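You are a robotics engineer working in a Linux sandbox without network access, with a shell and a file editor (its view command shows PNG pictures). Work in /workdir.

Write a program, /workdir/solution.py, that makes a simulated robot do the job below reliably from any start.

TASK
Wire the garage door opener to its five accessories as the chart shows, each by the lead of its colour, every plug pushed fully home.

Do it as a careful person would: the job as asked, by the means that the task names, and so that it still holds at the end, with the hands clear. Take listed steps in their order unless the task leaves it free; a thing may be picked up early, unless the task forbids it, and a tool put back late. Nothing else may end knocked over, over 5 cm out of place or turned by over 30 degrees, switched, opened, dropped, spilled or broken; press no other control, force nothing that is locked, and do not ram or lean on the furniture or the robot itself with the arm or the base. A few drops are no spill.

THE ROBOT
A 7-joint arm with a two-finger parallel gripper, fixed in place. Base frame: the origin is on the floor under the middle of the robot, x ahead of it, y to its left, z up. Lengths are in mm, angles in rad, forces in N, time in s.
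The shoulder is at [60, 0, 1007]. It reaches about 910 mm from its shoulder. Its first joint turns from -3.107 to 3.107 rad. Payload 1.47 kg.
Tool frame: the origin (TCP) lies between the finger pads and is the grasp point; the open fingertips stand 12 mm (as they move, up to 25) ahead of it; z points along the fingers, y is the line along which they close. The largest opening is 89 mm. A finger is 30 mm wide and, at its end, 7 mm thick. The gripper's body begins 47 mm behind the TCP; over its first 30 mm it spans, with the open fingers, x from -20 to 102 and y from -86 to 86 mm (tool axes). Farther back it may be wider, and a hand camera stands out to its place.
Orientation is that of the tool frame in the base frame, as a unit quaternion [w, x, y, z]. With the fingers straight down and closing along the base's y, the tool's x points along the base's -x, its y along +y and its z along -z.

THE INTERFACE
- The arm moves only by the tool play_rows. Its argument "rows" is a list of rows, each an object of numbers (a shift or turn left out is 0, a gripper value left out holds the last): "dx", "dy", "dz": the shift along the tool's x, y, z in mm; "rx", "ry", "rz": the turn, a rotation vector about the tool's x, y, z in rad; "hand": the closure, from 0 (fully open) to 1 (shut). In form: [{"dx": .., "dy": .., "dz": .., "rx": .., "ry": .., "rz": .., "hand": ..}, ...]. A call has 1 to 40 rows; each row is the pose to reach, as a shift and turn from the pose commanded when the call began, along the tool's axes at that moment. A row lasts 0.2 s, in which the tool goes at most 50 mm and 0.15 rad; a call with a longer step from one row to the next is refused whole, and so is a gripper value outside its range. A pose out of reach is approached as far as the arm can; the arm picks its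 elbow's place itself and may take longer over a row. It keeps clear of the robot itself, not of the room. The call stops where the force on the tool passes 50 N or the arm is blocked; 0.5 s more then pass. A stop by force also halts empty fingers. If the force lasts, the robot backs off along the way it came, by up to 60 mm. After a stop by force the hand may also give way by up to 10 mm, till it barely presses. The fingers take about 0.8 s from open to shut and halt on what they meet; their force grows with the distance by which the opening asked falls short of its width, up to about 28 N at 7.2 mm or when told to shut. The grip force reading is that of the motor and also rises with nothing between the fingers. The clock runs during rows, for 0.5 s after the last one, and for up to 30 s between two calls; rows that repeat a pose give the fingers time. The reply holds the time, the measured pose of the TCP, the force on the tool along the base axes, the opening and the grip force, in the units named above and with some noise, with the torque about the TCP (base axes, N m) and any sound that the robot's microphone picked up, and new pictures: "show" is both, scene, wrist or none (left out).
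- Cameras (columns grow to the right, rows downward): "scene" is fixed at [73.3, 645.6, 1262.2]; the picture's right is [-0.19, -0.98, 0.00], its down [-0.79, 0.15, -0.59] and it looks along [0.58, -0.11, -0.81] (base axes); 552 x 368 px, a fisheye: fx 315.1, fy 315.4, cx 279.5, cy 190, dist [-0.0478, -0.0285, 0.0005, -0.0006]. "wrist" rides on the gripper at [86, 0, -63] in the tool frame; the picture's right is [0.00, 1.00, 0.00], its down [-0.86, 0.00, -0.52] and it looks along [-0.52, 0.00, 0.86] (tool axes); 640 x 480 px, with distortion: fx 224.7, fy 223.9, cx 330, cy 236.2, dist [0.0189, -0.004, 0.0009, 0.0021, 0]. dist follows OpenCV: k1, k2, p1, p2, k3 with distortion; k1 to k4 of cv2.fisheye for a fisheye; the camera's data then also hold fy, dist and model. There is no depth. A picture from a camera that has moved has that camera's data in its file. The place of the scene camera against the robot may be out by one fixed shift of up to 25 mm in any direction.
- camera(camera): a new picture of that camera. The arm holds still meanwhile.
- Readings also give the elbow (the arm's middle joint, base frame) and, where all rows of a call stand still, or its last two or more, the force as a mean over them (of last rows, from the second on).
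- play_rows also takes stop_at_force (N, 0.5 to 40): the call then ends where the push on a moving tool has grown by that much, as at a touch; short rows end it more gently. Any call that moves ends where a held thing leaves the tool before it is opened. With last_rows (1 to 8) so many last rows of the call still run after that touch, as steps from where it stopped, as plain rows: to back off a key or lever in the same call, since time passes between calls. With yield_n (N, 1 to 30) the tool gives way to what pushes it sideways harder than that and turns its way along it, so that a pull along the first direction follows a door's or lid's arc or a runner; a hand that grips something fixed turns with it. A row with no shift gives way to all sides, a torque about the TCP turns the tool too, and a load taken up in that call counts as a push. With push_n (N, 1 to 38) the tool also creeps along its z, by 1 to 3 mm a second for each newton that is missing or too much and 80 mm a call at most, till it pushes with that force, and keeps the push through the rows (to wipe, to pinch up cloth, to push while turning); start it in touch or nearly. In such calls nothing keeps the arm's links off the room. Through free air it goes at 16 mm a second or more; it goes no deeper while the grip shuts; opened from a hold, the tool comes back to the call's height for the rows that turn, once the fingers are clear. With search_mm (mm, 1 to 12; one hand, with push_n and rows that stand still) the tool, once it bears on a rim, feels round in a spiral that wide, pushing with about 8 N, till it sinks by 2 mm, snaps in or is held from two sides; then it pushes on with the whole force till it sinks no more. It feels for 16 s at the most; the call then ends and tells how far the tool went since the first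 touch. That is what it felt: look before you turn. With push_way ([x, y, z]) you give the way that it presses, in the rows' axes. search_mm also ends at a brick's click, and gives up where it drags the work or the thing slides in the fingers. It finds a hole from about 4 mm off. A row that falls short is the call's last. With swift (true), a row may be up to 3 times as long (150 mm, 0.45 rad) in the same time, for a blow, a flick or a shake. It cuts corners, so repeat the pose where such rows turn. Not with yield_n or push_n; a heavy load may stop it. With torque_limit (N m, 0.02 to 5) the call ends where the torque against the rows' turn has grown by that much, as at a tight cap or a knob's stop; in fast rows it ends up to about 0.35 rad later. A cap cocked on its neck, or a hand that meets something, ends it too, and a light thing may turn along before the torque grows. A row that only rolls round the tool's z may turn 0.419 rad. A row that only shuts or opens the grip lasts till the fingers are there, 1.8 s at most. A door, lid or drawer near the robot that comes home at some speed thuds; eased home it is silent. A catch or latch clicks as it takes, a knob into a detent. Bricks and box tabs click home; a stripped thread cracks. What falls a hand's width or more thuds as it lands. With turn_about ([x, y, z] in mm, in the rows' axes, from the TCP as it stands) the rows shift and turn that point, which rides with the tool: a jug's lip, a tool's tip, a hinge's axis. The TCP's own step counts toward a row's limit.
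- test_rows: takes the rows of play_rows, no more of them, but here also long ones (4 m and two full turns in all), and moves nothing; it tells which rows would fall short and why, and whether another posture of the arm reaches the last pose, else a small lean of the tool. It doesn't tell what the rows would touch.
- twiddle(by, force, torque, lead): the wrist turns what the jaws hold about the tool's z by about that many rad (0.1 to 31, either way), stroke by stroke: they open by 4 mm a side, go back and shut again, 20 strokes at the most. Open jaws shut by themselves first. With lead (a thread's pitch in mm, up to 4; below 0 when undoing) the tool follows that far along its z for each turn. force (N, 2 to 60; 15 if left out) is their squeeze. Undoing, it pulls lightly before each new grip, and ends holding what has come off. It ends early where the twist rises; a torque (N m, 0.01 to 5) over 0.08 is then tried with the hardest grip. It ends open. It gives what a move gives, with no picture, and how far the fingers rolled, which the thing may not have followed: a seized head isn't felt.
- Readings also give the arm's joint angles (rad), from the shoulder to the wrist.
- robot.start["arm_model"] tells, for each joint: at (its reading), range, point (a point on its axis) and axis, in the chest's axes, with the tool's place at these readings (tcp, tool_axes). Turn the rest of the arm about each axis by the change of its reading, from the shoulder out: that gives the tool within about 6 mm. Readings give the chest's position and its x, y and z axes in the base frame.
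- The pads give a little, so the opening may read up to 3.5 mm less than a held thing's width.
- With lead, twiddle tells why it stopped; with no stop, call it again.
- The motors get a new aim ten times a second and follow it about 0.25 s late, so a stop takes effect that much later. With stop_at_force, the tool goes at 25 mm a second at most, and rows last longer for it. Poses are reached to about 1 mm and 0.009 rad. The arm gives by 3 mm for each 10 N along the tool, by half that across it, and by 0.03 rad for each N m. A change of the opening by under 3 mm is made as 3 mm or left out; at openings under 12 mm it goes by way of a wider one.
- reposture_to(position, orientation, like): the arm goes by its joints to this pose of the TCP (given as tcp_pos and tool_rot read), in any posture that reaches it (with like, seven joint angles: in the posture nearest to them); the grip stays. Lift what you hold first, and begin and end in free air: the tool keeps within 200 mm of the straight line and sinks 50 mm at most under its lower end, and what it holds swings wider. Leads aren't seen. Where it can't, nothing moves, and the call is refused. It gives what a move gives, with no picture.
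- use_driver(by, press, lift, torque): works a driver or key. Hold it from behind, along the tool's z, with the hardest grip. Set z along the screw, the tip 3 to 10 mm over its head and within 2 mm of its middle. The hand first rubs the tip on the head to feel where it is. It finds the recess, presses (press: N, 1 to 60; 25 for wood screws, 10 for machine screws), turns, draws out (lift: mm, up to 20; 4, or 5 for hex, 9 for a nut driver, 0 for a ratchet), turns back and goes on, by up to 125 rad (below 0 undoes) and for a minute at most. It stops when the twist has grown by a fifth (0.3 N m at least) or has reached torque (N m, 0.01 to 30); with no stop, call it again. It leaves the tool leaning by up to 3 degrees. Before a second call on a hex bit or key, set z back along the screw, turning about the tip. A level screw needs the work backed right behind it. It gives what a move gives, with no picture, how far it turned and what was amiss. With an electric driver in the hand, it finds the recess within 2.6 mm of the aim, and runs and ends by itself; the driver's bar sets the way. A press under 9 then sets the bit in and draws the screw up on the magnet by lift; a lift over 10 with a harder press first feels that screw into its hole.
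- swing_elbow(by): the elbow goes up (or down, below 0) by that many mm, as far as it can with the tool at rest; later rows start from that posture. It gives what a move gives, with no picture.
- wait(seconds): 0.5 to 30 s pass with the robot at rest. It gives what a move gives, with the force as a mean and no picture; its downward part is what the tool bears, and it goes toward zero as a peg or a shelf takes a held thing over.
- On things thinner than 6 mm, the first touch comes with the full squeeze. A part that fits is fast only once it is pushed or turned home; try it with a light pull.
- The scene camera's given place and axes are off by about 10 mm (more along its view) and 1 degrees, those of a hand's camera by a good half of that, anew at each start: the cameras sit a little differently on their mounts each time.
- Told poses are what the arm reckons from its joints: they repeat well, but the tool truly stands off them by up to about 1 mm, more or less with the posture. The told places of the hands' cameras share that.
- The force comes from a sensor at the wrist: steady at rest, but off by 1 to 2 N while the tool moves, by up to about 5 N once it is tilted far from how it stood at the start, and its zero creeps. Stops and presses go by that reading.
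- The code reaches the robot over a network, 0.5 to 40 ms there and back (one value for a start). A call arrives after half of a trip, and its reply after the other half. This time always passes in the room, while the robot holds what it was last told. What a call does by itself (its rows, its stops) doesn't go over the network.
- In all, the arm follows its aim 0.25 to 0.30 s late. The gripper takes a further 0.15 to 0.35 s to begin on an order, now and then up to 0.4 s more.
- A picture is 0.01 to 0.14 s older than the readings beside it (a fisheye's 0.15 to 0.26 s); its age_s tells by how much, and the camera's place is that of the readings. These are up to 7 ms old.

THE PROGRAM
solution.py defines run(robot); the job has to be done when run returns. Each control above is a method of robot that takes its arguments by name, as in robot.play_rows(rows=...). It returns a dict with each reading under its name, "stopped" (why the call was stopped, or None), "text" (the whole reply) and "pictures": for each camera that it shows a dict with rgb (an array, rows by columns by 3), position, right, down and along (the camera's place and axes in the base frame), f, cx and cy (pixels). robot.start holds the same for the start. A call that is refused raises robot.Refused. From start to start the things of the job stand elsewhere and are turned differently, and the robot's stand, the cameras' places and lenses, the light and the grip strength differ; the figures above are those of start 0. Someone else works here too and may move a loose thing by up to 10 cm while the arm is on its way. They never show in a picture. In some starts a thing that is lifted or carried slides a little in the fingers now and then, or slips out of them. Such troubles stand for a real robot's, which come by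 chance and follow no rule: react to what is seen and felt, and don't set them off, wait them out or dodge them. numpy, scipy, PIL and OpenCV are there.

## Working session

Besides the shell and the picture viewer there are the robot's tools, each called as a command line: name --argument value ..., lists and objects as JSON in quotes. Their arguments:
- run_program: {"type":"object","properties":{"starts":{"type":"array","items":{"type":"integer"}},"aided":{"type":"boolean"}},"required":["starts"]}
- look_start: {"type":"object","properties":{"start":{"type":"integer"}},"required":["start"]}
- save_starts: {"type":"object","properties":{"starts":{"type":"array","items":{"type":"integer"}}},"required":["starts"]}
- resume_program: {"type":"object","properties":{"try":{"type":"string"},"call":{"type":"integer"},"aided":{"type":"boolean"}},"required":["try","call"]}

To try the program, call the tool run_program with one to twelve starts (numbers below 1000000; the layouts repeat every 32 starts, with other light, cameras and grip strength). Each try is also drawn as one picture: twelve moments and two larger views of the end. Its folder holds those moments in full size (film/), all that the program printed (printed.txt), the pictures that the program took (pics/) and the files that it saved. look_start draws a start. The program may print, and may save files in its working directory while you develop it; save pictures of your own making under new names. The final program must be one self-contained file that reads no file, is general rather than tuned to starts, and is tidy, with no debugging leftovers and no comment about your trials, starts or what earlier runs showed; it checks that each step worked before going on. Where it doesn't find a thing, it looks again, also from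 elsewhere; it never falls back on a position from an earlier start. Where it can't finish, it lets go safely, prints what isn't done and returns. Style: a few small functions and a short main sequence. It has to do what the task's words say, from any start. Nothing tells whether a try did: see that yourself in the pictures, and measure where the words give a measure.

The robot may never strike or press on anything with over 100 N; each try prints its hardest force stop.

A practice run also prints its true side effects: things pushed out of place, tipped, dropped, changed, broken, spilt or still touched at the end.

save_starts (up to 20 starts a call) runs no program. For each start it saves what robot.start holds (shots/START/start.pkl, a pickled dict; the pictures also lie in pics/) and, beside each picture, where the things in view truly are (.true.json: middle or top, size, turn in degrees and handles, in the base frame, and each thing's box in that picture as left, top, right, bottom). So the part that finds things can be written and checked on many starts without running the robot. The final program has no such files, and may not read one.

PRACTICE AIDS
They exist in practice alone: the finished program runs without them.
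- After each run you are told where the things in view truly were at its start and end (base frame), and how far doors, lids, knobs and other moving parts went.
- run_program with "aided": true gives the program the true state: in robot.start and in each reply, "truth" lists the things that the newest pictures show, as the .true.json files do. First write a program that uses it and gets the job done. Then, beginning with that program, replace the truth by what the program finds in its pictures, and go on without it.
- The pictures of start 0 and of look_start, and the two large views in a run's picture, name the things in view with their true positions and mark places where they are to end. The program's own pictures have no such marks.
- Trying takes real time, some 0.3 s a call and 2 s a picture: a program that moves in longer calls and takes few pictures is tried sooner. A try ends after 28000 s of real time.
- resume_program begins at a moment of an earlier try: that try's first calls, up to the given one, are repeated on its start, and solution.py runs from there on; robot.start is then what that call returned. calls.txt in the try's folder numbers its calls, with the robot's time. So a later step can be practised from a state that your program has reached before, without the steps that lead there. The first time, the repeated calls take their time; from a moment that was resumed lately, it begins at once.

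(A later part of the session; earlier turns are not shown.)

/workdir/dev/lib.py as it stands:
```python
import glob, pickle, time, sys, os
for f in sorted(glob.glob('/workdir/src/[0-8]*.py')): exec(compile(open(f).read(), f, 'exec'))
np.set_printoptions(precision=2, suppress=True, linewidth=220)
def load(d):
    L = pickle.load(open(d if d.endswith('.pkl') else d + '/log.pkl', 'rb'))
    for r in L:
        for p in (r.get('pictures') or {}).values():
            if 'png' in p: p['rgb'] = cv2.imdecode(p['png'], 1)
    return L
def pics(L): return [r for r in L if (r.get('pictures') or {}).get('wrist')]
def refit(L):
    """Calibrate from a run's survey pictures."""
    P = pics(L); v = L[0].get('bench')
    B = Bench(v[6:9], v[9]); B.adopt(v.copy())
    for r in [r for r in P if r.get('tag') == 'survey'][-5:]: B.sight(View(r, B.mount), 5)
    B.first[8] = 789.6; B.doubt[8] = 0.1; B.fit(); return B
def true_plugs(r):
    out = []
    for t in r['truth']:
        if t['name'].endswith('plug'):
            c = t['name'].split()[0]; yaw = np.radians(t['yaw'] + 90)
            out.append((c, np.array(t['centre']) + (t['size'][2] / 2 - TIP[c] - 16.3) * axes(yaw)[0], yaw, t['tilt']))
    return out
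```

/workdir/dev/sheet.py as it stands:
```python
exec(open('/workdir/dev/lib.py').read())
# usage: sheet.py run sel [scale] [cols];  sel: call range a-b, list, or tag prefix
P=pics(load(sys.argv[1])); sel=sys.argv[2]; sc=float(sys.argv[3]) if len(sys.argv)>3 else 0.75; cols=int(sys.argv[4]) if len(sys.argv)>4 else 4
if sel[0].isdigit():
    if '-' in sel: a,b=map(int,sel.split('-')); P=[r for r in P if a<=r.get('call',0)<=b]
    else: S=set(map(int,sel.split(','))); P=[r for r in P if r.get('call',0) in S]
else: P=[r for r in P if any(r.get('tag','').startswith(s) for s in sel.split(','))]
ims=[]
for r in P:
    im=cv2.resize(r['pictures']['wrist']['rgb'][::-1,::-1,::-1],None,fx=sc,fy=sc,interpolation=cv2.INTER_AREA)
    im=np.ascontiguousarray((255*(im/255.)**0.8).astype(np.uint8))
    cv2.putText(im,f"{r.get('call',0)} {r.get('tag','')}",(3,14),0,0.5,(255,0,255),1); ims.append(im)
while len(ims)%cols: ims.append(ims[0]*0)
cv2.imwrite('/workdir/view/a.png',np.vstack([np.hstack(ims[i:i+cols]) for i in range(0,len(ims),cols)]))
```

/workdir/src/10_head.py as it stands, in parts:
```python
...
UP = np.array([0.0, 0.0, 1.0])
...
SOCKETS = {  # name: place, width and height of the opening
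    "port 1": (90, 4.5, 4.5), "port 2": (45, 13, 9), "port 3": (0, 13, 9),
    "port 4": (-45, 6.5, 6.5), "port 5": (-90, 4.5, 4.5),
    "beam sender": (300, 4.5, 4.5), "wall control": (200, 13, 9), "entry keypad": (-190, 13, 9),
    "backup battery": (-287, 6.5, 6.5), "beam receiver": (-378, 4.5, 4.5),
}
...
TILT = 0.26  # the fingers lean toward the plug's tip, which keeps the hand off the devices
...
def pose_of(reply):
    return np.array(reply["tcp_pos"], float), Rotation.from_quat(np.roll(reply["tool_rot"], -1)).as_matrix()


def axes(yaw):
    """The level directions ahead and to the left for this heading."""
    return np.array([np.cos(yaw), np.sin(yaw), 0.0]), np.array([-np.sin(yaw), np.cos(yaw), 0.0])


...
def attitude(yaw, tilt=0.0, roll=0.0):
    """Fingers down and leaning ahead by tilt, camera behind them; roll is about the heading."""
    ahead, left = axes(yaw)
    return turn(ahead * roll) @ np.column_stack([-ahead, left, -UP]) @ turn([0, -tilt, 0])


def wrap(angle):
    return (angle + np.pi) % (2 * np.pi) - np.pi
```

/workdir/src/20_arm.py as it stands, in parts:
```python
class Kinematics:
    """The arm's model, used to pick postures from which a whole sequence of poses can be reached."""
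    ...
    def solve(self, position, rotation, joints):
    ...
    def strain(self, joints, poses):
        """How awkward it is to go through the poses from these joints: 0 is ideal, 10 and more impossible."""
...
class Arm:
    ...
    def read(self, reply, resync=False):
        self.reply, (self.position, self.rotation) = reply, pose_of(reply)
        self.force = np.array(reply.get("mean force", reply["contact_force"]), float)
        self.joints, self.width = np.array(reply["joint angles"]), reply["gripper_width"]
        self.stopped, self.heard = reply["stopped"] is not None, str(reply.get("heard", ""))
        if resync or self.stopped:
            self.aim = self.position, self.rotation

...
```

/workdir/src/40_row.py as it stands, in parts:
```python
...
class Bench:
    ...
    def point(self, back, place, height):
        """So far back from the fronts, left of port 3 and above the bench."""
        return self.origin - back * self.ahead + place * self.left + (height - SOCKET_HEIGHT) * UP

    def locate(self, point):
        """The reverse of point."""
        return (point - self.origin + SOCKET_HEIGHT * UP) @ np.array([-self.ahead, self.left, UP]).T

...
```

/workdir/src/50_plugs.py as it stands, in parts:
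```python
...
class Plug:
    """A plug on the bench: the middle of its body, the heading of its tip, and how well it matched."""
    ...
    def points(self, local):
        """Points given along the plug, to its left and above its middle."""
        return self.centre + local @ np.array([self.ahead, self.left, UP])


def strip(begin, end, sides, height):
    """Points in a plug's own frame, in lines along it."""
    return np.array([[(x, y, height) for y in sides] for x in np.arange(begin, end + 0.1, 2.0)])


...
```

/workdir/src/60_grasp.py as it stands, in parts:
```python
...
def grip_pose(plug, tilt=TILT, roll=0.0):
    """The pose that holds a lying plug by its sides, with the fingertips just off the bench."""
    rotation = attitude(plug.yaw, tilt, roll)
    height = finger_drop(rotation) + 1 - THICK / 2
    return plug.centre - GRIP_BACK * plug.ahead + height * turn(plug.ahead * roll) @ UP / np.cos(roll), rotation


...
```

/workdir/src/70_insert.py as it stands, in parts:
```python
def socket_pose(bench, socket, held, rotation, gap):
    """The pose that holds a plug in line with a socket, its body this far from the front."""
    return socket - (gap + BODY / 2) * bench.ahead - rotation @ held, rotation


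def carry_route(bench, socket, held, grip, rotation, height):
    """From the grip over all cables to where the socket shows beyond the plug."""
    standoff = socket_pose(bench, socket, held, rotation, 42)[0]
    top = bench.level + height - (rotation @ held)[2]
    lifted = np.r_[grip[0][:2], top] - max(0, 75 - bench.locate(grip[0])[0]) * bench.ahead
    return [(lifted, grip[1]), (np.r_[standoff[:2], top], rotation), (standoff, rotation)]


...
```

```bash
cd /workdir; cat > dev/dbg.sh <<'E'
#!/bin/bash
grep -v "'heard': 'snap'}$" $1/dbg.txt | sed -e 's/array(//g; s/  */ /g; s/np.float64//g; s/the push on the tool grew by/grew/; s/(the readings are from after the stop); the commanded pose is now the measured one//' | cut -c1-${2:-260}
E
bash dev/dbg.sh runs/008_start33 | head -150
```

```text
bench [ 1.01 -0.45 1.88] [341.21 483.21 789.04] 45.08 24
== green beam receiver call 23 [([ 68., -286.]), 0, 0.89), ([ 76., -336.]), -5, 0.89)] chose 1
 way (0.26, 0.0, True) [0.34 0.08 0.02 2.34 0.17 0.48 2.68]
 clutter 0.00 entry 0.00 0.00 0.00 score 0.96
 touched 740.20 1.17
 width 14.80 27.90
 hole [-0. 0.22 -0.15] w 14.80 F [-0.18 0.27 0.05] ('true', [ 0.6, -0.2, -0.1]), 0, 90)
 first 10.84 [ 7.6 -0.62 -2.34]
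 note 40 {'the tool went since the first touch': [4.4, 2.2, 0.7]}
 searched 6.36 [ 7.86 -0.09 0.33] [-20.36 -0.45 0.58]
 push 6.3:16,-2,-4 5.6:19,-2,-5 1.8:16,-1,-4 SNAP [-15.84 -0.35 0.54]
 more 1.67 [19.37 -2.15 -5.35]
 eased 1.71 [6.24 0.68 1.54]
== red backup battery call 51 [([ 75., -221.]), 23, 0.98), ([ 99., -175.]), 26, 0.96)] chose 0
 way (0.26, 0.0, True) [ 0.49 -0. 0.07 2.42 0.31 0.53 2.27]
 clutter 0.00 entry 0.00 0.00 0.00 score 1.00
 touched 740.31 0.10
 width 14.80 27.90
 hole [ 0. -0.03 0.01] w 14.80 F [0.22 0.16 0.04] ('true', [ 0. , -0.1, -0.6]), 0, 89)
 first 6.64 [ 8.57 -2.54 -4.1 ]
 note 70 {'the tool went since the first touch': [1.8, 2.6, 2.2]}
 searched 4.93 [ 7.35 -1.1 0.07] [-18.93 0.75 2.01]
 push 4.9:13,6,-4 4.9:17,5,-5 4.9:22,4,-7 2.3:23,4,-6 2.3:28,3,-7 1.4:31,2,-8 SNAP [-15.4 0.74 1.55]
 more 1.16 [31.55 2.36 -7.24]
 eased 0.84 [10.83 4.9 1.94]
== red port 4 call 84 [([ 98., -176.]), 33, 0.96)] chose 0
 way (0.4, 0.0, True) [ 2.62 0.24 -2. 2.53 0.94 0.6 1.67]
 clutter 0.00 entry 0.00 0.00 0.00 score 1.00
 touched 740.77 0.57
 width 15.20 28.10
 note 94 {'out of reach, approached as far as the arm can': "row 17 (row 17: the arm would meet the robot's body; short by 6.0 mm and 0.017 rad)"}
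 putting back None 14.80
== red port 4 call 101 [([ 99., -176.]), 32, 0.97)] chose 0
 way (0.4, 0.0, True) [ 2.61 0.26 -1.98 2.53 0.96 0.61 1.68]
 clutter 0.00 entry 0.00 0.00 0.00 score 1.00
 touched 740.55 0.34
 width 15.20 27.50
 hole [ 0. -0.14 -0.27] w 15.20 F [ 0.07 -0.16 -0.31] ('true', [-0.6, -0.5, -0.3]), 0, 89)
 first 6.64 [ 9.79 0.52 -3.96]
 note 118 {'the tool went since the first touch': [2.1, 0.2, -0.7]}
 searched 4.63 [8. 0.29 0.11] [-18.63 -1.26 -0.25]
 push 4.6:17,-14,-6 4.2:22,-12,-8 0.8:20,-10,-7 SNAP [-14.82 -0.92 -0.34]
 more 0.12 [ 19.96 -11.02 -7.19]
 eased 0.08 [ 5.46 -10.12 1.29]
== blue port 2 call 129 [([ 88., -23.]), -11, 0.82), ([ 99., -74.]), -9, 0.56)] chose 0
 way (0.26, 0.0, True) [ 1.07 -0.02 0.02 2.46 -0.27 0.49 -2.43]
 clutter 0.00 entry 0.00 0.00 0.00 score 0.99
 touched 740.71 0.50
 width 15.20 28.10
 hole [ 0. -0.05 -0.14] w 14.80 F [ 0.2 -0.32 0.07] ('true', [ 0.6, -0.1, 0.3]), 0, 86)
 first 11.51 [13.24 2.7 -6.06]
 note 148 {'the tool went since the first touch': [4.3, 4.7, 1.0], 'stopped in row 3': 'it sank and bears again, or is held from two sides; the commanded pose is now the measured one'}
 searched 5.25 [ 6.76 0.49 -2.6 ] [-19.25 0.04 0.37]
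 push no snap [-19.25 0.04 0.37]
 eased 5.35 [-2.52 -0.66 1.42]
 putting back None 14.80
== blue port 2 call 161 [([ 88., -25.]), -23, 0.75), ([100., -72.]), -25, 0.55)] chose 0
 way (0.26, 0.0, True) [ 1.12 -0. -0.01 2.42 -0.33 0.56 -2.16]
 clutter 0.00 entry 0.00 0.00 0.00 score 0.98
 touched 740.45 0.25
 width 15.20 27.60
 hole [ 0. -0.17 -0.23] w 14.80 F [-0.06 0.33 -0.11] ('true', [-0.8, 0.2, 0.6]), 0, 87)
 first 7.26 [ 3.49 0.22 -3.01]
 push 6.4:6,1,-3 5.1:9,1,-5 4.5:12,2,-6 3.8:16,2,-6 0.8:14,1,-4 SNAP [-14.83 0.24 0.16]
 more 0.56 [16.74 1.81 -4.64]
 eased 0.41 [ 4.29 -0.86 0.82]
== blue entry keypad call 189 [([-4., 68.]), 177, 0.59)] chose 0
 way None [-0.22 0.61 1.42 1.79 -0.55 1.44 -2.58]
== blue entry keypad call 191 [([ 96., -72.]), -24, 0.59)] chose 0
 way (0.26, (-0.0), False) [ 1.02 -0.07 -0.03 2.49 -0.3 0.52 -2.27]
 clutter 100.00 entry -10.00 0.00 0.00 score 0.97
 touched 740.35 0.14
 width 14.80 28.40
 dragged None
== blue entry keypad call 210 [([-11., 67.]), -4, 0.86)] chose 0
 way None [-0.22 0.61 1.42 1.79 -0.54 1.43 -2.59]
== blue entry keypad call 212 [([-11., 68.]), 1, 0.86)] chose 0
 way None [-0.22 0.61 1.42 1.79 -0.54 1.43 -2.59]
== white port 3 call 216 [([83., 35.]), 27, 0.87), ([106., 82.]), 28, 0.83)] chose 0
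 way (0.26, 0.0, True) [-0.35 0.52 1.51 2.34 -0.84 0.65 -2.66]
 clutter 0.00 entry 0.00 0.00 0.00 score 0.86
 touched 740.48 0.27
 width 15.20 28.00
 hole [-0. -0.16 0.07] w 14.80 F [ 0.09 0.39 -0.22] ('true', [-1.4, -0. , -0.6]), 0, 90)
 first 8.02 [ 4.55 0.48 -2.08]
 push 5.9:4,1,-2 4.9:8,1,-4 3.9:11,2,-5 0.6:9,1,-3 SNAP [-14.57 0.3 0.54]
 more -0.63 [ 8.93 0.28 -2.69]
 eased -0.68 [ 4.06 -0.65 -0.38]
== white wall control call 245 [([108., 81.]), 24, 0.86)] chose 0
 way (0.26, 0.0, True) [-0.25 0.47 1.52 2.36 -0.84 0.64 -2.48]
 clutter 56.00 entry -10.00 0.00 4.00 score 0.66
 touched 740.74 0.54
 width 14.80 27.90
 dragged None
== white wall control call 264 [([114., 80.]), 29, 0.93)] chose 0
 way (0.26, 0.0, True) [-0.29 0.48 1.56 2.39 -0.83 0.64 -2.57]
 clutter 12.00 entry 0.00 0.00 12.00 score 0.76
 touched 740.53 0.32
 width 15.20 27.80
 hole [0. 0.12 0.02] w 14.80 F [ 0.17 -0.17 -0.29] ('true', [ 0.9, 0.5, -1. ]), 0, 90)
 first 8.14 [ 4.16 1. -1.14]
 push 6.7:6,2,-2 6.1:10,3,-2 4.7:12,3,-2 3.7:15,5,-4 3.0:19,6,-5 3.0:21,6,-5 2.9:27,7,-6 2.6:30,7,-5 2.1:31,6,-4 1.3:33,6,-4 0.5:35,6,-4 -2.0:35,5,-3 -4.1:36,5,-2 SNAP [-9.9 0.06 -1.43]
 more -4.11 [37.74 5.22 -1.69]
 eased -4.16 [13.39 -4.91 4.96]
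== yellow beam sender call 300 [([ 88., 259.]), -7, 0.99), ([ 82., 310.]), -4, 0.99)] chose 1
 way (0.26, 0.0, True) [ 1.63 0.55 0.01 1.63 -0.29 0.83 -2.04]
 clutter 0.00 entry 0.00 0.00 0.00 score 1.00
 touched 740.24 0.03
 width 14.80 27.80
 hole [0. 0.18 0.21] w 14.80 F [ 0.4 0.09 -0.3 ] ('true', [ 0.4, 0. , -0.4]), 0, 90)
 first 8.05 [ 3.03 1.5 -0.92]
 push 6.6:5,2,-2 5.4:7,3,-2 4.3:9,3,-4 1.9:9,3,-3 0.2:10,3,-3 SNAP [-14.23 -0.18 0.12]
 more 0.28 [13.07 4.8 -3.56]
 eased 0.23 [ 5.01 0.24 -0.59]
== yellow port 1 call 322 [([ 88., 259.]), -6, 0.99)] chose 0
 way (0.26, 0.0, True) [ 1.53 0.42 0.06 1.82 -0.33 0.76 -2.02]
 clutter 0.00 entry 0.00 0.00 0.00 score 1.00
 touched 740.29 0.09
 width 14.80 27.90
 hole [ 0. -0.17 -0.02] w 14.80 F [0.03 0.62 0.03] ('true', [ 0.9, -0.2, -0.7]), 0, 90)
 first 8.47 [ 3.48 -0.17 -1.04]
 push 6.8:4,1,-1 5.6:7,0,-2 4.5:10,1,-3 2.0:10,1,-2 0.1:11,1,-3 SNAP [-14.13 0.14 0.13]
 more 0.11 [14.79 1.38 -4.55]
 eased 0.11 [ 4.61 -0.8 -0.2 ]
== green port 5 call 350 [([ 39., -312.]), -14, 0.74)] chose 0
 way (0.26, 0.0, True) [ 1.77 0.56 -1.38 2.23 0.91 0.73 2.4 ]
 clutter 20.00 entry 0.00 0.00 20.00 score 0.84
 touched 771.84 31.64
 width 0.00 21.30
== green port 5 call 362 [([ -9., -400.]), 8, 0.64)] chose 0
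 way None [ 1.73 0.58 -1.38 1.78 0.51 1.42 2.57]
== green port 5 call 364 [([ -9., -400.]), 8, 0.63)] chose 0
 way None [ 1.73 0.58 -1.38 1.78 0.51 1.42 2.57]
== green port 5 call 366 [([ -9., -400.]), 6, 0.64)] chose 0
 way None [ 1.73 0.58 -1.38 1.78 0.51 1.42 2.57]
== green port 5 call 368 [([ -9., -400.]), 6, 0.64)] chose 0
 way None [ 1.73 0.58 -1.38 1.78 0.51 1.42 2.57]
== green port 5 call 370 [([ -9., -401.]), 6, 0.66)] chose 0
 way None [ 1.73 0.58 -1.38 1.78 0.51 1.42 2.57]
```

```bash
cd /workdir; python3 dev/sheet.py runs/008_start33 43,50,51,56,84,129,161,189,191,195,210,245,249,264,350,354,362,378,380,382 0.6 5 2>&1 | tail -3; python3 - <<'E'
exec(open('/workdir/dev/lib.py').read())
print([(r.get('call'),r.get('tag','')[:9]) for r in pics(load('runs/008_start33'))])
E
```

```text
[(None, ''), (2, 'survey'), (4, 'survey'), (8, 'survey'), (12, 'survey'), (14, 'survey'), (18, 'survey'), (23, 'over gree'), (27, 'close gre'), (34, 'grip gree'), (36, 'standoff '), (51, 'over red'), (55, 'close red'), (62, 'grip red'), (64, 'standoff '), (84, 'over red'), (86, 'close red'), (93, 'grip red'), (101, 'over red'), (103, 'close red'), (110, 'grip red'), (112, 'standoff '), (129, 'over blue'), (133, 'close blu'), (140, 'grip blue'), (142, 'standoff '), (157, 'over blue'), (161, 'over blue'), (165, 'close blu'), (172, 'grip blue'), (174, 'standoff '), (189, 'over blue'), (191, 'over blue'), (195, 'close blu'), (203, 'grip blue'), (210, 'over blue'), (212, 'over blue'), (216, 'over whit'), (220, 'close whi'), (227, 'grip whit'), (229, 'standoff '), (245, 'over whit'), (249, 'close whi'), (257, 'grip whit'), (264, 'over whit'), (268, 'close whi'), (273, 'grip whit'), (275, 'standoff '), (300, 'over yell'), (302, 'close yel'), (307, 'grip yell'), (309, 'standoff '), (322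, 'over yell'), (324, 'close yel'), (331, 'grip yell'), (333, 'standoff '), (350, 'over gree'), (352, 'close gre'), (358, 'grip gree'), (362, 'over gree'), (364, 'over gree'), (366, 'over gree'), (368, 'over gree'), (370, 'over gree'), (374, 'final'), (378, 'final'), (382, 'final')]
```

View /workdir/view/a.png

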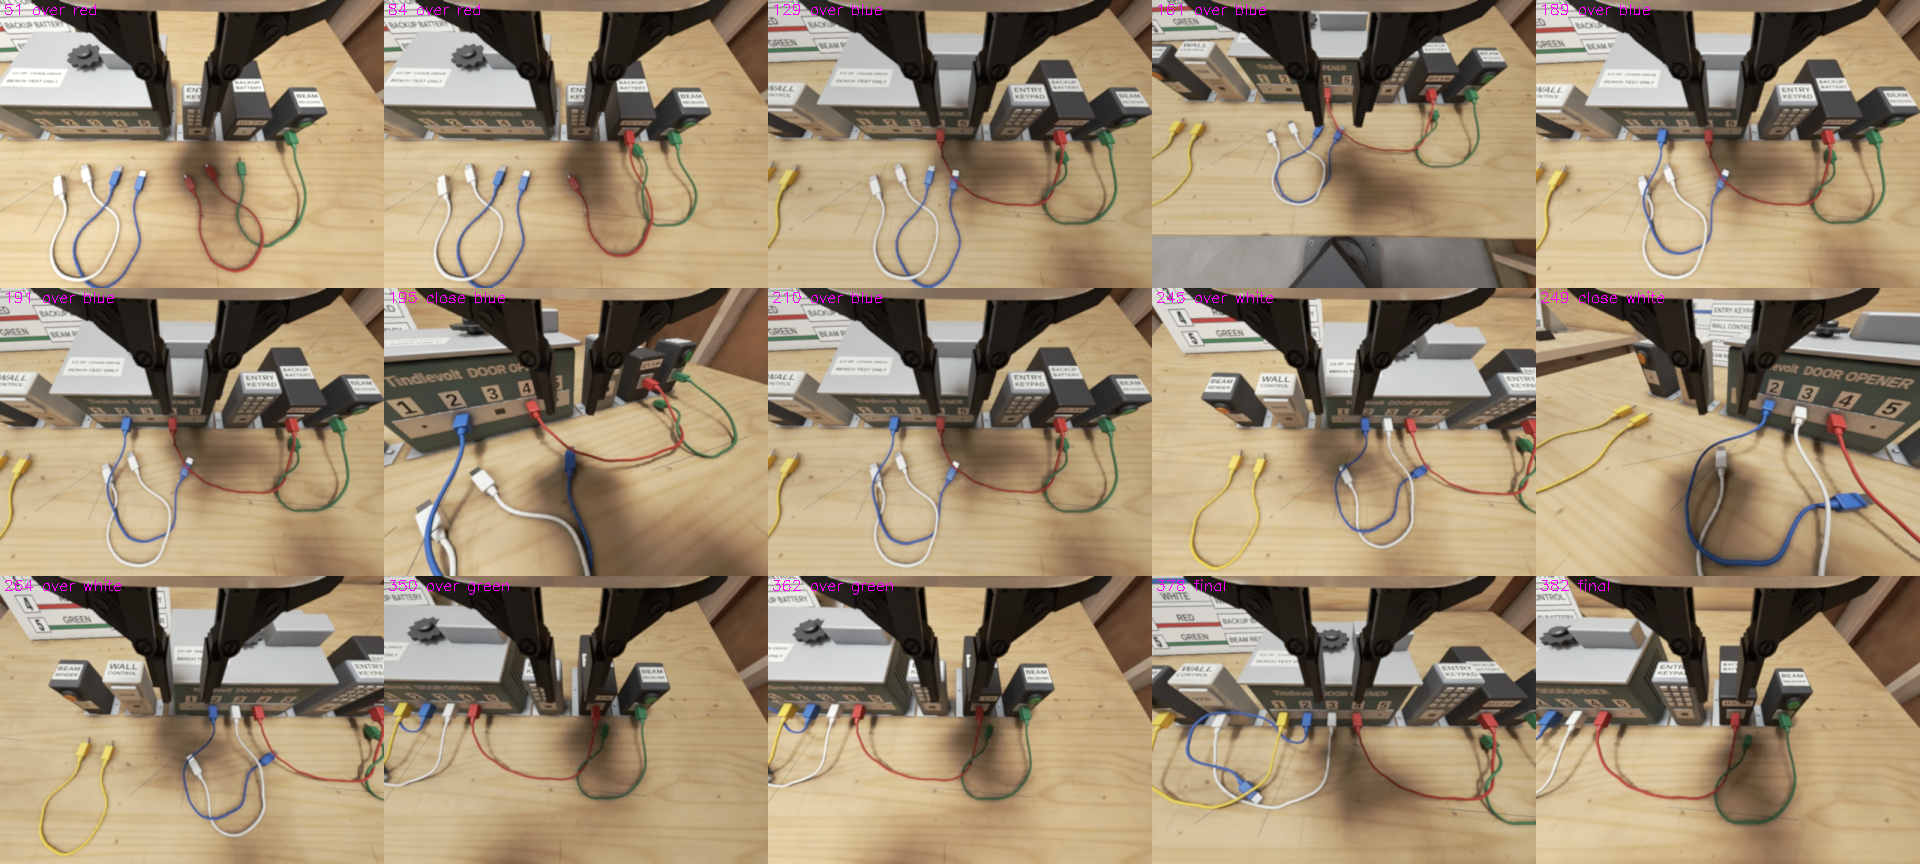

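```bash
cd /workdir; cat > dev/sum.py <<'E'
import sys,re,glob
for d in sorted(sum([glob.glob(a) for a in sys.argv[1:] if not a.startswith('-')],[])):
    print('#####',d)
    T=open(d+'/dbg.txt').read().replace('array(','').replace('np.float64','')
    T=re.sub(r'  note \d+ \{\'heard\': \'snap\'\}\n','',T); T=re.sub(r'[ ]+',' ',T)
    for blk in T.split('== ')[1:]:
        L=blk.strip().split('\n'); o=[re.sub(r'[\[\]\(\)]|\.(?=[,\]])','',L[0]).replace(', ',',')]
        for l in L[1:]:
            w=l.split()
            if w[0]=='way':
                if '(0.26, 0.0, True)' not in l: o.append(l.split('[')[0].strip())
            elif w[0]=='clutter':
                if float(w[1])>0 or float(w[-1])<0.85: o.append(f'cl{float(w[1]):.0f} e{float(w[3]):.0f},{float(w[4]):.0f}:{float(w[5]):.0f} s{w[-1]}')
            elif w[0]=='touched':
                if abs(float(w[2]))>0.8: o.append('touch '+w[2])
            elif w[0]=='width':
                if abs(float(w[1])-15)>0.4: o.append('w '+w[1])
            elif w[0]=='hole':
                if 'None' in l: o.append('nohole')
                if "'true'" in l: o.append('T'+re.sub(r'[\[\]\(\) ]','',l.split("'true',")[1]))
            elif w[0]=='first': o.append('1st '+w[1]+':'+l.split('[')[1].split()[0][:4])
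            elif w[0]=='searched': o.append('SEARCH '+w[1]+l[l.rindex('['):])
            elif w[0]=='push':
                P=[x for x in w if ':' in x]
                o.append((f"max{max(int(x.split(':')[1].split(',')[0]) for x in P)} " if P else '')+('ok' if 'SNAP' in l else 'NOSNAP '+' '.join(P[-3:])))
            elif w[0]=='more': o.append('gap'+w[1][:-1])
            elif w[0]=='eased' or 'since the first touch' in l: pass
            else: o.append(l.strip()[:150])
        print(' | '.join(o))
E
python3 dev/sum.py runs/008_start3[67] runs/008_start40
```

```text
##### runs/008_start36
green beam receiver call 21  76,-225,-9,0.84, 84,-276,-9,0.82 chose 1 | touch 1.91 | T0.1,1.1,-0.4,0,90 | 1st 10.14:6.9 | SEARCH 5.48[-19.48 -0.95 1.26] | max28 ok | gap0.5
red port 4 call 51  47,-98,-17,0.98, 63,-147,-21,0.97 chose 0 | T-0.,0.9,-0.7,0,90 | 1st 7.10:7.62 | SEARCH 3.20[-17.2 -0.46 0.28] | max11 ok | gap1.1
red backup battery call 78  63,-146,-19,0.98 chose 0 | T0.,0.7,-0.2,0,90 | 1st 6.90:10.9 | SEARCH 5.83[-19.83 -0.29 0.19] | max19 ok | gap1.1
blue port 2 call 106 141,30,7,0.99,135,-21,5,0.94 chose 0 | cl12 e0,0:12 s1.00 | nohole | T-0.5,0.3,-0.6,0,90 | 1st 9.53:7.23 | SEARCH 5.36[-19.36 -0.89 -0.11] | max25 ok | gap0.4
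blue entry keypad call 137 -10,67,3,0.98 chose 0 | way None
blue entry keypad call 139 -12,67,-3,0.96 chose 0 | way None
blue entry keypad call 141 -10,67,4,0.98 chose 0 | way None
blue entry keypad call 143 -10,67,3,0.98 chose 0 | way None
blue entry keypad call 145 -12,67,-3,0.96 chose 0 | way None
white wall control call 149  82,161,15,0.99, 70,110,15,0.94 chose 0 | nohole | T-2.2,0.6,-1.,0,90 | 1st 8.23:4.98 | max12 ok | gap-0.4
white port 3 call 175  68,113,-4,0.99 chose 0 | cl16 e0,0:16 s0.98 | nohole | T-2.5,0.7,-0.8,0,90 | 1st 6.28:2.59 | max10 ok | gap-1.4
yellow beam sender call 200  54,281,-14,0.99, 68,230,-16,0.98 chose 0 | T-0.9,0.1,-0.7,0,90 | 1st 8.31:4.14 | max15 ok | gap0.4
yellow port 1 call 226  68,231,-14,0.99 chose 0 | T-1.,1.,-0.9,0,90 | 1st 12.84:12.2 | SEARCH 2.61[-16.61 -1.08 0.48] | max23 ok | gap0.3
green port 5 call 253  72,-233,39,0.8 chose 0 | cl4 e0,0:4 s0.88 | T-1.,0.2,-0.4,0,90 | 1st 9.46:4.27 | max11 ok | gap-0.3
##### runs/008_start37
green beam receiver call 15  77,-280,-30,0.96, 53,-235,-29,0.93 chose 0 | touch 1.63 | T2.4,-1.,-0.2,-1,90 | 1st 9.81:7.31 | max30 ok | gap1.5
red port 4 call 47  71,-99,-6,0.99, 92,-143,-14,0.75 chose 0 | T0.3,-0.,-0.9,-1,87 | 1st 7.15:8.3 | SEARCH 4.82[-18.82 -0.46 1.13] | max25 ok | gap0.7
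red backup battery call 79  91,-143,-16,0.8 chose 0 | way (0.4, 0.0, True) | T2.4,-1.3,0.1,-1,93 | 1st 8.41:12.2 | SEARCH 7.23[-21.23 -1.12 -1.18] | max19 ok | gap2.9
blue port 2 call 108 65,1,29,0.96, 47,-49,33,0.63 chose 0 | T1.4,-0.3,-0.7,0,90 | 1st 8.05:4.04 | max12 ok | gap1.1
blue entry keypad call 136  34,-57,13,0.97 chose 0 | cl172 e0,-25:0 s1.00 | w 0.00
blue entry keypad call 151  25,-62,1,0.99 chose 0 | cl264 e-0,-25:0 s1.00 | w 0.00
blue entry keypad call 166  24,-63,0,0.99 chose 0 | cl260 e-0,-25:0 s1.00 | w 0.00
blue entry keypad call 181  25,-62,0,0.98 chose 0 | cl272 e0,-25:0 s1.00 | w 0.00
blue entry keypad call 196  24,-62,0,0.98 chose 0 | cl268 e-0,-25:0 s0.99 | w 0.00
white port 3 call 211 64,55,2,0.97, 68,107,1,0.92 chose 0 | cl108 e0,-40:0 s0.78 | dragged None
white port 3 call 223 64,16,-8,0.99, 67,107,1,0.92 chose 0 | T-0.9,-0.5,-1.4,0,90 | 1st 7.45:3.1 | max10 ok | gap-0.9
white wall control call 248  65,105,16,0.92 chose 0 | T-1.3,-0.7,-1.3,0,90 | 1st 8.54:5.85 | max17 ok | gap-1.0
yellow beam sender call 272  50,283,-28,0.99, 78,238,-35,0.96 chose 0 | T0.4,-0.2,-1.,-1,90 | 1st 10.20:6.43 | SEARCH 5.37[-19.37 -0.7 0.28] | max20 ok | gap0.4
yellow port 1 call 299  79,237,-29,0.94 chose 0 | T0.7,-0.7,-0.7,0,90 | 1st 10.21:6.62 | SEARCH 6.07[-20.07 -0.1 0.73] | NOSNAP  | putting back None 14.80
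yellow port 1 call 323  77,236,-28,0.92 chose 0 | T0.7,-0.3,-0.5,-1,89 | 1st 13.14:10.3 | SEARCH 6.08[-20.08 -0.31 0.72] | NOSNAP  | putting back None 14.80
yellow port 1 call 347  76,236,-25,0.9 chose 0 | T0.,0.,-0.4,-1,89 | 1st 12.70:11.4 | SEARCH 5.71[-19.71 -0.17 1.12] | NOSNAP  | putting back None 14.80
yellow port 1 call 369  76,236,-23,0.94 chose 0 | T0.8,-0.5,-0.4,0,88 | 1st 13.16:11.7 | SEARCH 5.91[-19.91 -0.4 0.62] | NOSNAP  | putting back None 14.80
yellow port 1 call 393  74,236,-20,0.9 chose 0 | T-0.7,-0.5,-0.8,-1,88 | 1st 8.94:7.7 | max28 ok | gap-0.1
green port 5 call 425  49,-245,27,0.74 chose 0 | cl40 e0,0:40 s0.92 | T0.8,-0.5,-0.3,0,90 | 1st 9.82:7.64 | max21 ok | gap0.5
##### runs/008_start40
green beam receiver call 21  115,-301,-17,0.97, 100,-253,-17,0.95 chose 0 | T-0.6,-0.4,-0.7,0,90 | 1st 9.26:3.76 | max10 ok | gap0.1
red backup battery call 48  51,-25,-32,0.99, 80,-68,-36,0.99 chose 1 | T0.3,-0.3,-1.,0,90 | 1st 6.31:7.66 | SEARCH 2.77[-16.77 -0.26 0.3 ] | NOSNAP  | note 65 {'heard': 'pop'} | putting back None 14.70
red backup battery call 70  57,-22,25,1.0, 76,-61,-31,0.99 chose 1 | cl60 e10,-0:8 s1.00 | dragged None
red backup battery call 85  68,-66,-29,0.99, 60,-21,28,0.99 chose 0 | T1.6,0.1,0.5,-180,83 | 1st 6.49:8.99 | SEARCH 5.24[-19.24 -0.41 2.42] | max32 ok | gap-4.8
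red port 4 call 119  50,-43,31,0.99 chose 0 | T-0.3,-0.2,-0.4,1,90 | 1st 6.47:7.8 | SEARCH 4.06[-18.06 -1.46 1.45] | max19 ok | gap1.6
blue port 2 call 143  124,-105,-53,0.84,166,-73,-39,0.84 chose 0 | cl180 e40,0:8 s0.93 | dragged None
blue port 2 call 162 166,-76,-38,0.9, 112,-122,-52,0.85 chose 1 | cl8 e0,0:8 s0.90 | putting back stopped in row 14: the force on the tool changed by as much as was asked; the commanded pose now lies on the row's line, as far along as 
blue port 2 call 181 162,-90,-50,0.98, 96,-72,-47,0.93 chose 1 | cl156 e-30,0:0 s0.79 | dragged None
blue port 2 call 200 161,-90,-50,0.98,116,-50,-48,0.76 chose 1 | T0.7,-0.2,-0.8,0,90 | 1st 8.63:4.01 | max12 ok | gap1.9
blue entry keypad call 228 159,-91,-67,0.98 chose 0 | T0.7,-0.2,-1.2,0,90 | 1st 7.48:5.66 | max10 ok | gap1.2
white wall control call 254 65,91,-22,0.98, 49,140,-18,0.98 chose 1 | T-2.,-0.5,-0.8,0,90 | 1st 8.78:6.62 | max19 ok | gap-0.4
white port 3 call 281 65,90,-22,0.98 chose 0 | T-2.6,-0.5,-1.1,0,90 | 1st 8.21:5.17 | max20 ok | gap-0.8
yellow port 1 call 308 158,265,16,1.0,173,314,17,0.99 chose 0 | T-0.5,-0.5,-0.6,1,90 | 1st 10.13:7. | SEARCH 5.36[-19.36 -0.47 -0.83] | max33 ok | gap-4.2
yellow beam sender call 340 163,302,83,1.0 chose 0 | way (0.26, (0.0), False) | not there
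yellow beam sender call 348 163,301,82,1.0 chose 0 | way (0.26, (0.0), False) | not there
yellow beam sender call 356 163,301,83,1.0 chose 0 | way (0.26, (0.0), False) | not there
yellow beam sender call 364 163,301,84,1.0 chose 0 | way (0.26, (0.0), False) | cl0 e0,0:0 s0.44 | dragged None
yellow beam sender call 382 200,296,97,1.0 chose 0 | way (0.26, (0.0), False) | cl0 e0,0:0 s0.48 | dragged None
green port 5 call 399  93,-258,38,0.85 chose 0 | T-1.6,0.4,-1.1,0,90 | 1st 9.07:6.52 | max18 ok | gap-0.3
```

```bash
cd /workdir; cat > dev/sheet.py <<'E'
exec(open('/workdir/dev/lib.py').read())
# usage: sheet.py scale cols run:sel ...;  sel: a-b | list | tag prefixes; optional crop with env CROP=x0,y0,x1,y1
sc=float(sys.argv[1]); cols=int(sys.argv[2]); ims=[]
for arg in sys.argv[3:]:
    run,sel=arg.split(':'); P=pics(load('/workdir/runs/'+run.replace('/','_start')))
    def want(r):
        for s in sel.split(','):
            if s[0].isdigit():
                a,b=(s.split('-')*2)[:2] if '-' not in s else s.split('-')
                if int(a)<=r.get('call',0)<=int(b): return True
            elif r.get('tag','').startswith(s): return True
    for r in filter(want,P):
        im=r['pictures']['wrist']['rgb'][::-1,::-1,::-1]
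        if os.environ.get('CROP'): x0,y0,x1,y1=map(int,os.environ['CROP'].split(',')); im=im[y0:y1,x0:x1]
        im=cv2.resize(im,None,fx=sc,fy=sc,interpolation=cv2.INTER_AREA if sc<1 else cv2.INTER_CUBIC)
        im=np.ascontiguousarray((255*(im/255.)**0.8).astype(np.uint8))
        cv2.putText(im,f"{run[4:]}:{r.get('call',0)} {r.get('tag','')}",(3,14),0,0.5,(255,0,255),1); ims.append(im)
while len(ims)%cols: ims.append(ims[0]*0)
cv2.imwrite('/workdir/view/a.png',np.vstack([np.hstack(ims[i:i+cols]) for i in range(0,len(ims),cols)]))
E
CROP=100,60,540,440 python3 dev/sheet.py 0.9 4 008/33:350-358 008/37:136-150 008/40:340-346,364-380,48,70,143,162,181
```

```text
(no output)
```

View /workdir/view/a.png

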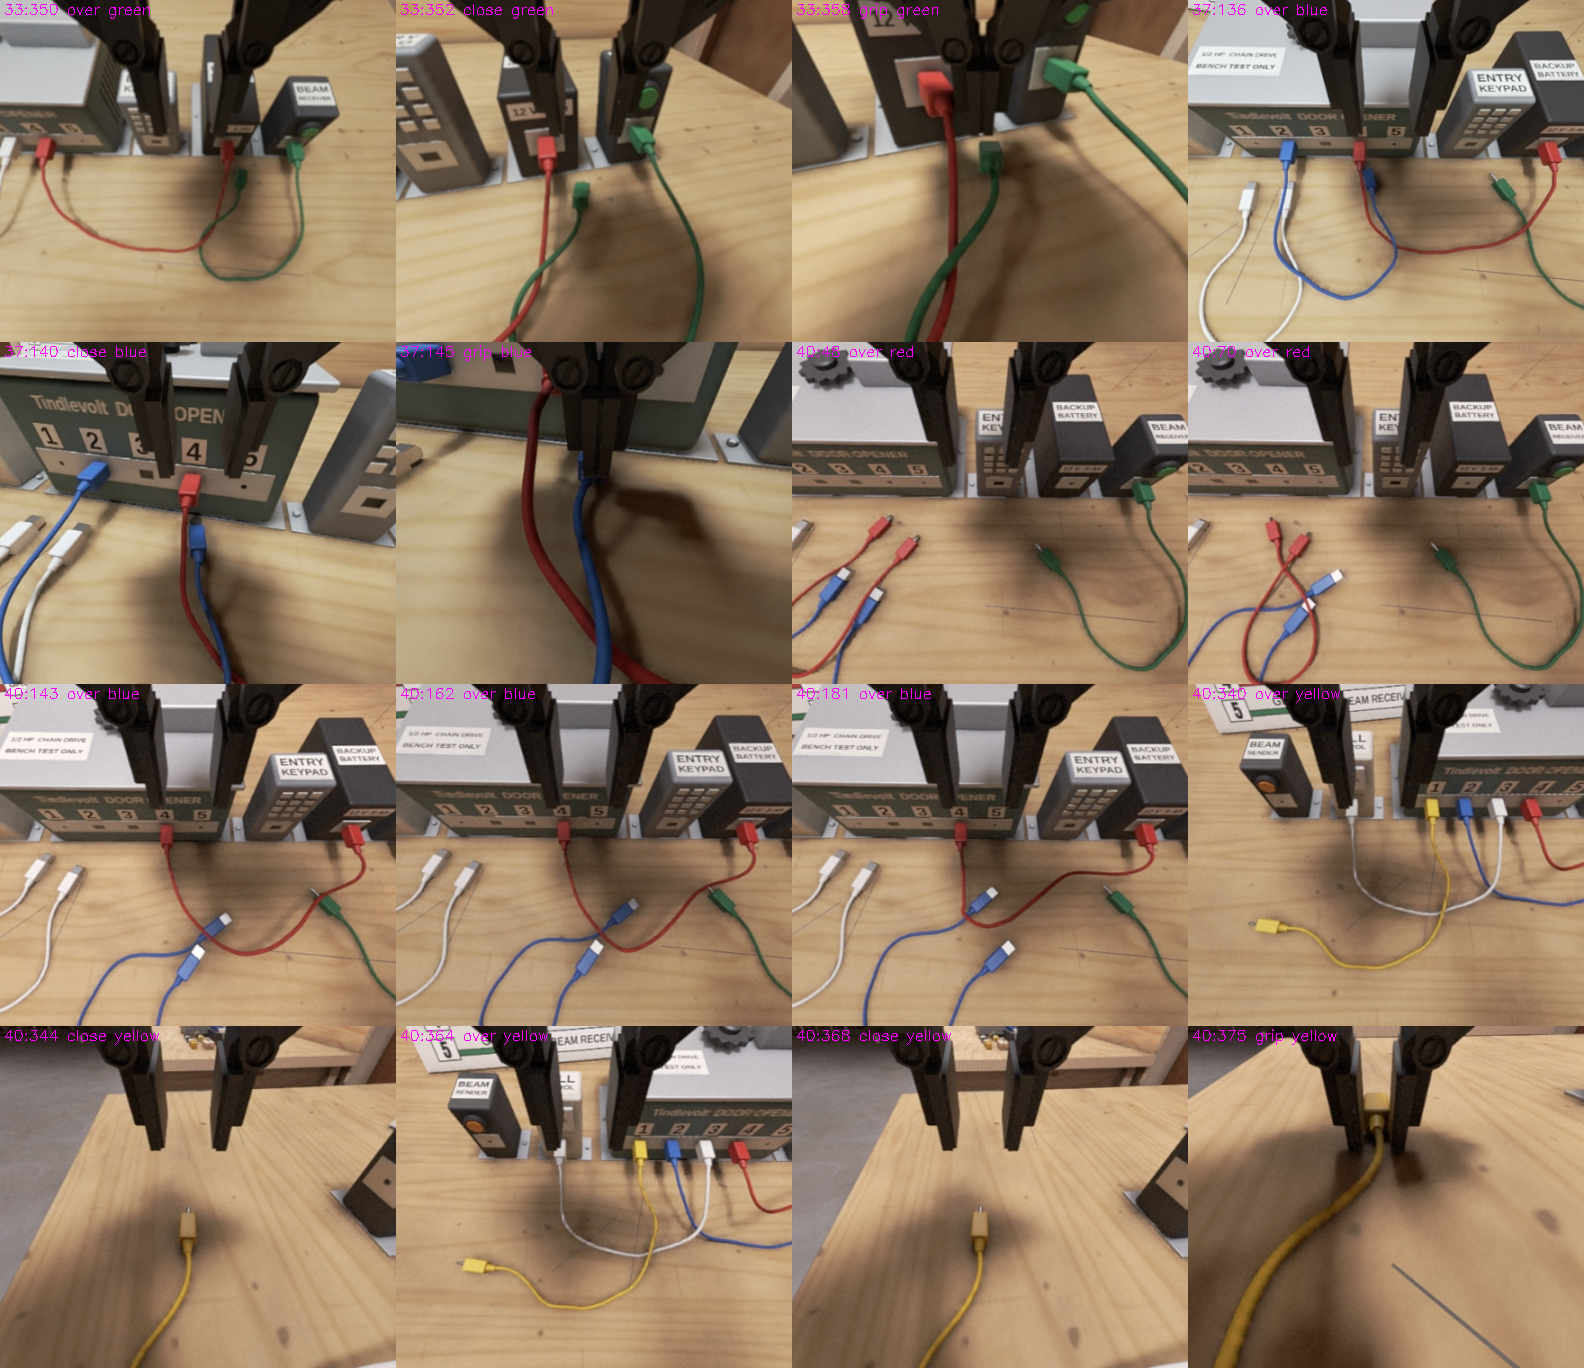

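```bash
cd /workdir; cat > dev/t.py <<'E'
exec(open('/workdir/dev/lib.py').read())
def options(K,poses,flip):
    position, rotation = poses[0]
    bearing = np.arctan2(*(position - K.points[0])[1::-1])
    wrist = bearing - np.arctan2(-rotation[0, 1], rotation[1, 1]) - np.pi
    o=[(100,None)]
    for swing in (0, -0.4, 0.4, -0.8, 0.8, -1.2, 1.2):
        seed = np.array([bearing + swing, 0.35 + 0.3 * swing ** 2, -swing, 2.0, 0.8 * swing, 0.6, wrist - 0.5 * swing])
        if flip: seed+=[0,0.3,0,-0.5,np.pi,-1.2,np.pi]
        j=K.solve(position, rotation, seed)
        if j is not None: o.append((K.strain(wrap(j),poses[1:]),wrap(j)))
    return min(o,key=lambda x:x[0])
for run in ('008_start33','008_start37'):
  L=load('runs/'+run); B=refit(L); K=Kinematics(L[0])
  for name,place in (('beam receiver',-250),('backup battery',-100),('port 4',-176),('port 2',-20),('entry keypad',0),('port 5',-333),('wall control',80)):
    out=[]
    for dy in (-0.7,0,0.7):
        p=Plug('red',B.point(100,place,7.5),B.yaw+dy); g=grip_pose(p); R=attitude(B.yaw,TILT); held=g[1].T@(p.centre-g[0])
        poses=[(g[0]+100*UP,g[1]),g,*carry_route(B,B.sockets[name],held,g,R,90),socket_pose(B,B.sockets[name],held,R,0)]
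        a,b=options(K,poses,0),options(K,poses,1); out.append(f'{a[0]:5.1f}/{b[0]:5.1f}')
    print(run[-2:],f'{name:15}',*out,b[1])
E
python3 dev/t.py
cat > dev/t2.py <<'E'
exec(open('/workdir/dev/lib.py').read())
for d in sorted(glob.glob('runs/008*')):
    L=load(d); B=refit(L); out=[]
    for i,r in enumerate(L):
        if r.get('tag','').startswith('grip') and r.get('pictures'): g=r; 
        if r.get('tag','').startswith('standoff') and r.get('pictures'): s=r
        if 'snap' in str(r.get('heard')):
            e=L[i+2]; p,R=pose_of(e); p0,R0=pose_of(g); ps,Rs=pose_of(s)
            name=' '.join(r['tag'].split()[2:]); held=R0.T@(np.r_[(p0+12*axes(np.arctan2(-R0[0,1],R0[1,1]))[0])[:2],747.5]-p0)
            c=B.locate(p+R@held); F=np.array([B.ahead,B.left,UP])@np.array(e.get('mean force',e['contact_force']))
            rv=np.array([B.ahead,B.left,UP])@Rotation.from_matrix(R@attitude(B.yaw,0.26).T).as_rotvec()
            print(d[-2:],f'{name:15} gripz {p0[2]:.1f} lat {c[1]-SOCKETS[name][0]:5.2f} z {c[2]+B.level-790:5.2f}',F.round(1),(rv*1000).round(), round(e['joint angles'][2],1))
E
python3 dev/t2.py
```

```text
33 beam receiver    23.3/  1.0   0.1/  0.8   0.1/  0.5 [ 0.55  0.42 -0.24  1.81 -2.69 -0.87 -1.44]
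33 backup battery    4.4/  1.0   1.9/  0.9   0.1/  0.5 [ 0.97  0.32 -0.29  1.94 -2.73 -0.75 -1.07]
33 port 4            0.7/  0.5   1.8/  0.9   1.7/  1.0 [ 1.09  0.41 -0.71  1.93 -2.48 -0.86 -1.48]
33 port 2            0.1/  0.5   0.1/  0.8   9.0/  1.0 [ 0.21  0.49  1.01  1.92  2.67 -0.75 -0.06]
33 entry keypad      1.5/  0.9   1.7/  0.8   1.4/  1.0 [ 1.6   0.42 -0.77  1.92 -2.51 -0.79 -1.01]
33 port 5            1.4/  0.9   1.5/  0.8   1.5/  0.9 [ 0.65  0.62 -0.66  1.65 -2.41 -1.06 -1.79]
33 wall control      0.1/  1.5   0.1/  1.8   3.4/  2.1 [ 1.98  0.68 -1.14  1.84 -2.19 -0.95 -1.05]
37 beam receiver    33.2/  1.0   9.4/  1.0   0.1/  0.5 [ 0.06  0.28 -0.28  2.01 -2.73 -0.75 -1.19]
37 backup battery    1.6/  0.9   1.8/  0.8   4.4/  1.0 [ 0.88  0.37 -0.8   1.98 -2.54 -0.76 -0.97]
37 port 4            0.1/  0.5   3.0/  0.9  34.2/  1.0 [ 0.68  0.33 -0.79  2.04 -2.53 -0.77 -1.18]
37 port 2            0.1/  0.4   0.1/  0.3   2.8/  0.9 [-0.2   0.51  0.91  1.84  2.59 -0.77  0.25]
37 entry keypad      1.5/  0.9   1.5/  0.8   1.5/  0.9 [-0.12  0.54  0.89  1.8   2.57 -0.78  0.3 ]
37 port 5            0.2/  0.8   9.4/  0.9  35.7/  1.0 [ 0.17  0.4  -0.71  1.95 -2.48 -0.89 -1.61]
37 wall control      0.1/100.0   0.1/100.0   1.3/100.0 None
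33 beam receiver   gripz 768.1 lat -0.01 z  0.47 [-6.2 -0.3 -1.6] [79. 21.  6.] 0.0
33 backup battery  gripz 769.0 lat  0.64 z  0.52 [-11.1  -4.8  -1.7] [ 46.  85. -41.] -0.1
33 port 4          gripz 769.2 lat -1.20 z -0.72 [-5.4  9.9 -1.2] [ -27. -154.   41.] -1.0
33 port 2          gripz 768.9 lat  0.09 z -0.22 [-4.4  1.  -1.1] [-2.  4. -0.] 0.1
33 port 3          gripz 769.1 lat -0.07 z  0.10 [-4.3  0.6  0.2] [2. 9. 4.] 1.0
33 wall control    gripz 769.2 lat -0.15 z -1.74 [-13.    5.   -5.3] [ 3. 28.  8.] 0.8
33 beam sender     gripz 768.8 lat -0.16 z  0.03 [-4.8 -0.  -0. ] [-5.  8.  3.] 0.0
33 port 1          gripz 768.8 lat -0.12 z -0.01 [-4.5  1.   0.1] [-2.  4. -0.] 0.0
36 beam receiver   gripz 769.3 lat -0.60 z  0.51 [-5.1 -3.1 -5.6] [84. 51.  9.] -0.9
36 port 4          gripz 769.2 lat -0.32 z  0.30 [-3.6 -1.2  0.1] [ 1. 16. -1.] 0.2
36 backup battery  gripz 769.1 lat -0.23 z  0.22 [-3.7  0.3 -4.4] [70. 12. -5.] 1.1
36 port 2          gripz 769.3 lat -0.68 z -0.24 [-6.7  6.6 -0.8] [45. 11. 15.] 0.1
36 wall control    gripz 768.9 lat -0.08 z  0.06 [-4.7  0.1  0.2] [3. 7. 2.] 0.0
36 port 3          gripz 769.3 lat -0.55 z  0.19 [-4.8 -0.9 -0.7] [1. 7. 3.] 0.0
36 beam sender     gripz 769.2 lat -0.07 z -0.03 [-5.5 -0.1 -0.2] [2. 3. 3.] 0.1
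36 port 1          gripz 769.2 lat -1.11 z  0.14 [-7.4  1.5 -2.4] [81. 65. 29.] 0.3
36 port 5          gripz 769.4 lat -0.51 z -0.17 [-1.8 -1.1 -1.7] [ 2.  3. -1.] -1.0
37 beam receiver   gripz 769.1 lat  0.04 z -0.75 [-7.9 -0.8 -3.4] [-4. 21. -0.] 1.1
37 port 4          gripz 769.4 lat -0.62 z  0.72 [-8.6  2.1 -3.7] [-35.  17.   8.] 0.1
37 backup battery  gripz 770.1 lat  0.15 z -0.99 [-4.3  2.9 -7.8] [  84. -151.   20.] -2.1
37 port 2          gripz 769.2 lat -0.00 z  0.59 [-3.2  1.2 -1. ] [ 0.  5. -2.] 0.9
37 port 3          gripz 770.5 lat -0.25 z  0.01 [-1.7  1.  -1.7] [-0. -5.  2.] 0.0
37 wall control    gripz 769.6 lat -0.23 z  0.30 [-6.3  0.1 -0.6] [1. 9. 5.] 0.1
37 beam sender     gripz 769.8 lat -0.31 z -0.24 [-7.9  6.6  4.2] [57. 23.  8.] 0.2
37 port 1          gripz 769.4 lat -0.56 z  0.10 [-10.    1.8  -2.8] [ 1. 17. 11.] 0.4
37 port 5          gripz 769.3 lat -0.47 z  0.25 [-5.5  0.9 -3.4] [-0. 13.  2.] 1.1
40 beam receiver   gripz 769.2 lat -0.66 z -0.13 [-2.8 -0.6 -1.6] [ 4.  3. -3.] -1.0
40 backup battery  gripz 769.5 lat -0.10 z -0.05 [-0.1 -0.1 -0.5] [4. 1. 1.] 1.1
40 backup battery  gripz 768.2 lat -0.66 z -1.34 [ -8.1  -2.4 -10.2] [67. 96. -3.] 1.0
40 port 4          gripz 769.3 lat -1.22 z  1.35 [-8.1  0.6 -1.6] [54. 84. 35.] 1.0
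40 port 2          gripz 769.3 lat -0.15 z -0.37 [-2.9  0.2 -2.3] [-2. 11. -2.] 0.3
40 entry keypad    gripz 769.3 lat -0.44 z  0.23 [-2.6  0.7 -1.9] [-1.  5.  6.] 1.2
40 wall control    gripz 769.2 lat -0.40 z  0.12 [-6.2  0.8 -0.8] [-1.  1.  6.] 0.0
40 port 3          gripz 769.0 lat -0.46 z  0.57 [-6.8  0.5 -0.5] [-8.  9. -3.] 0.0
40 port 1          gripz 769.0 lat -0.31 z -2.93 [-10.    6.4  -4.1] [62. 42.  2.] 0.2
40 port 5          gripz 769.0 lat -0.46 z  0.21 [-4.5 -0.4 -1.6] [ 3.  7. -4.] -1.2
```

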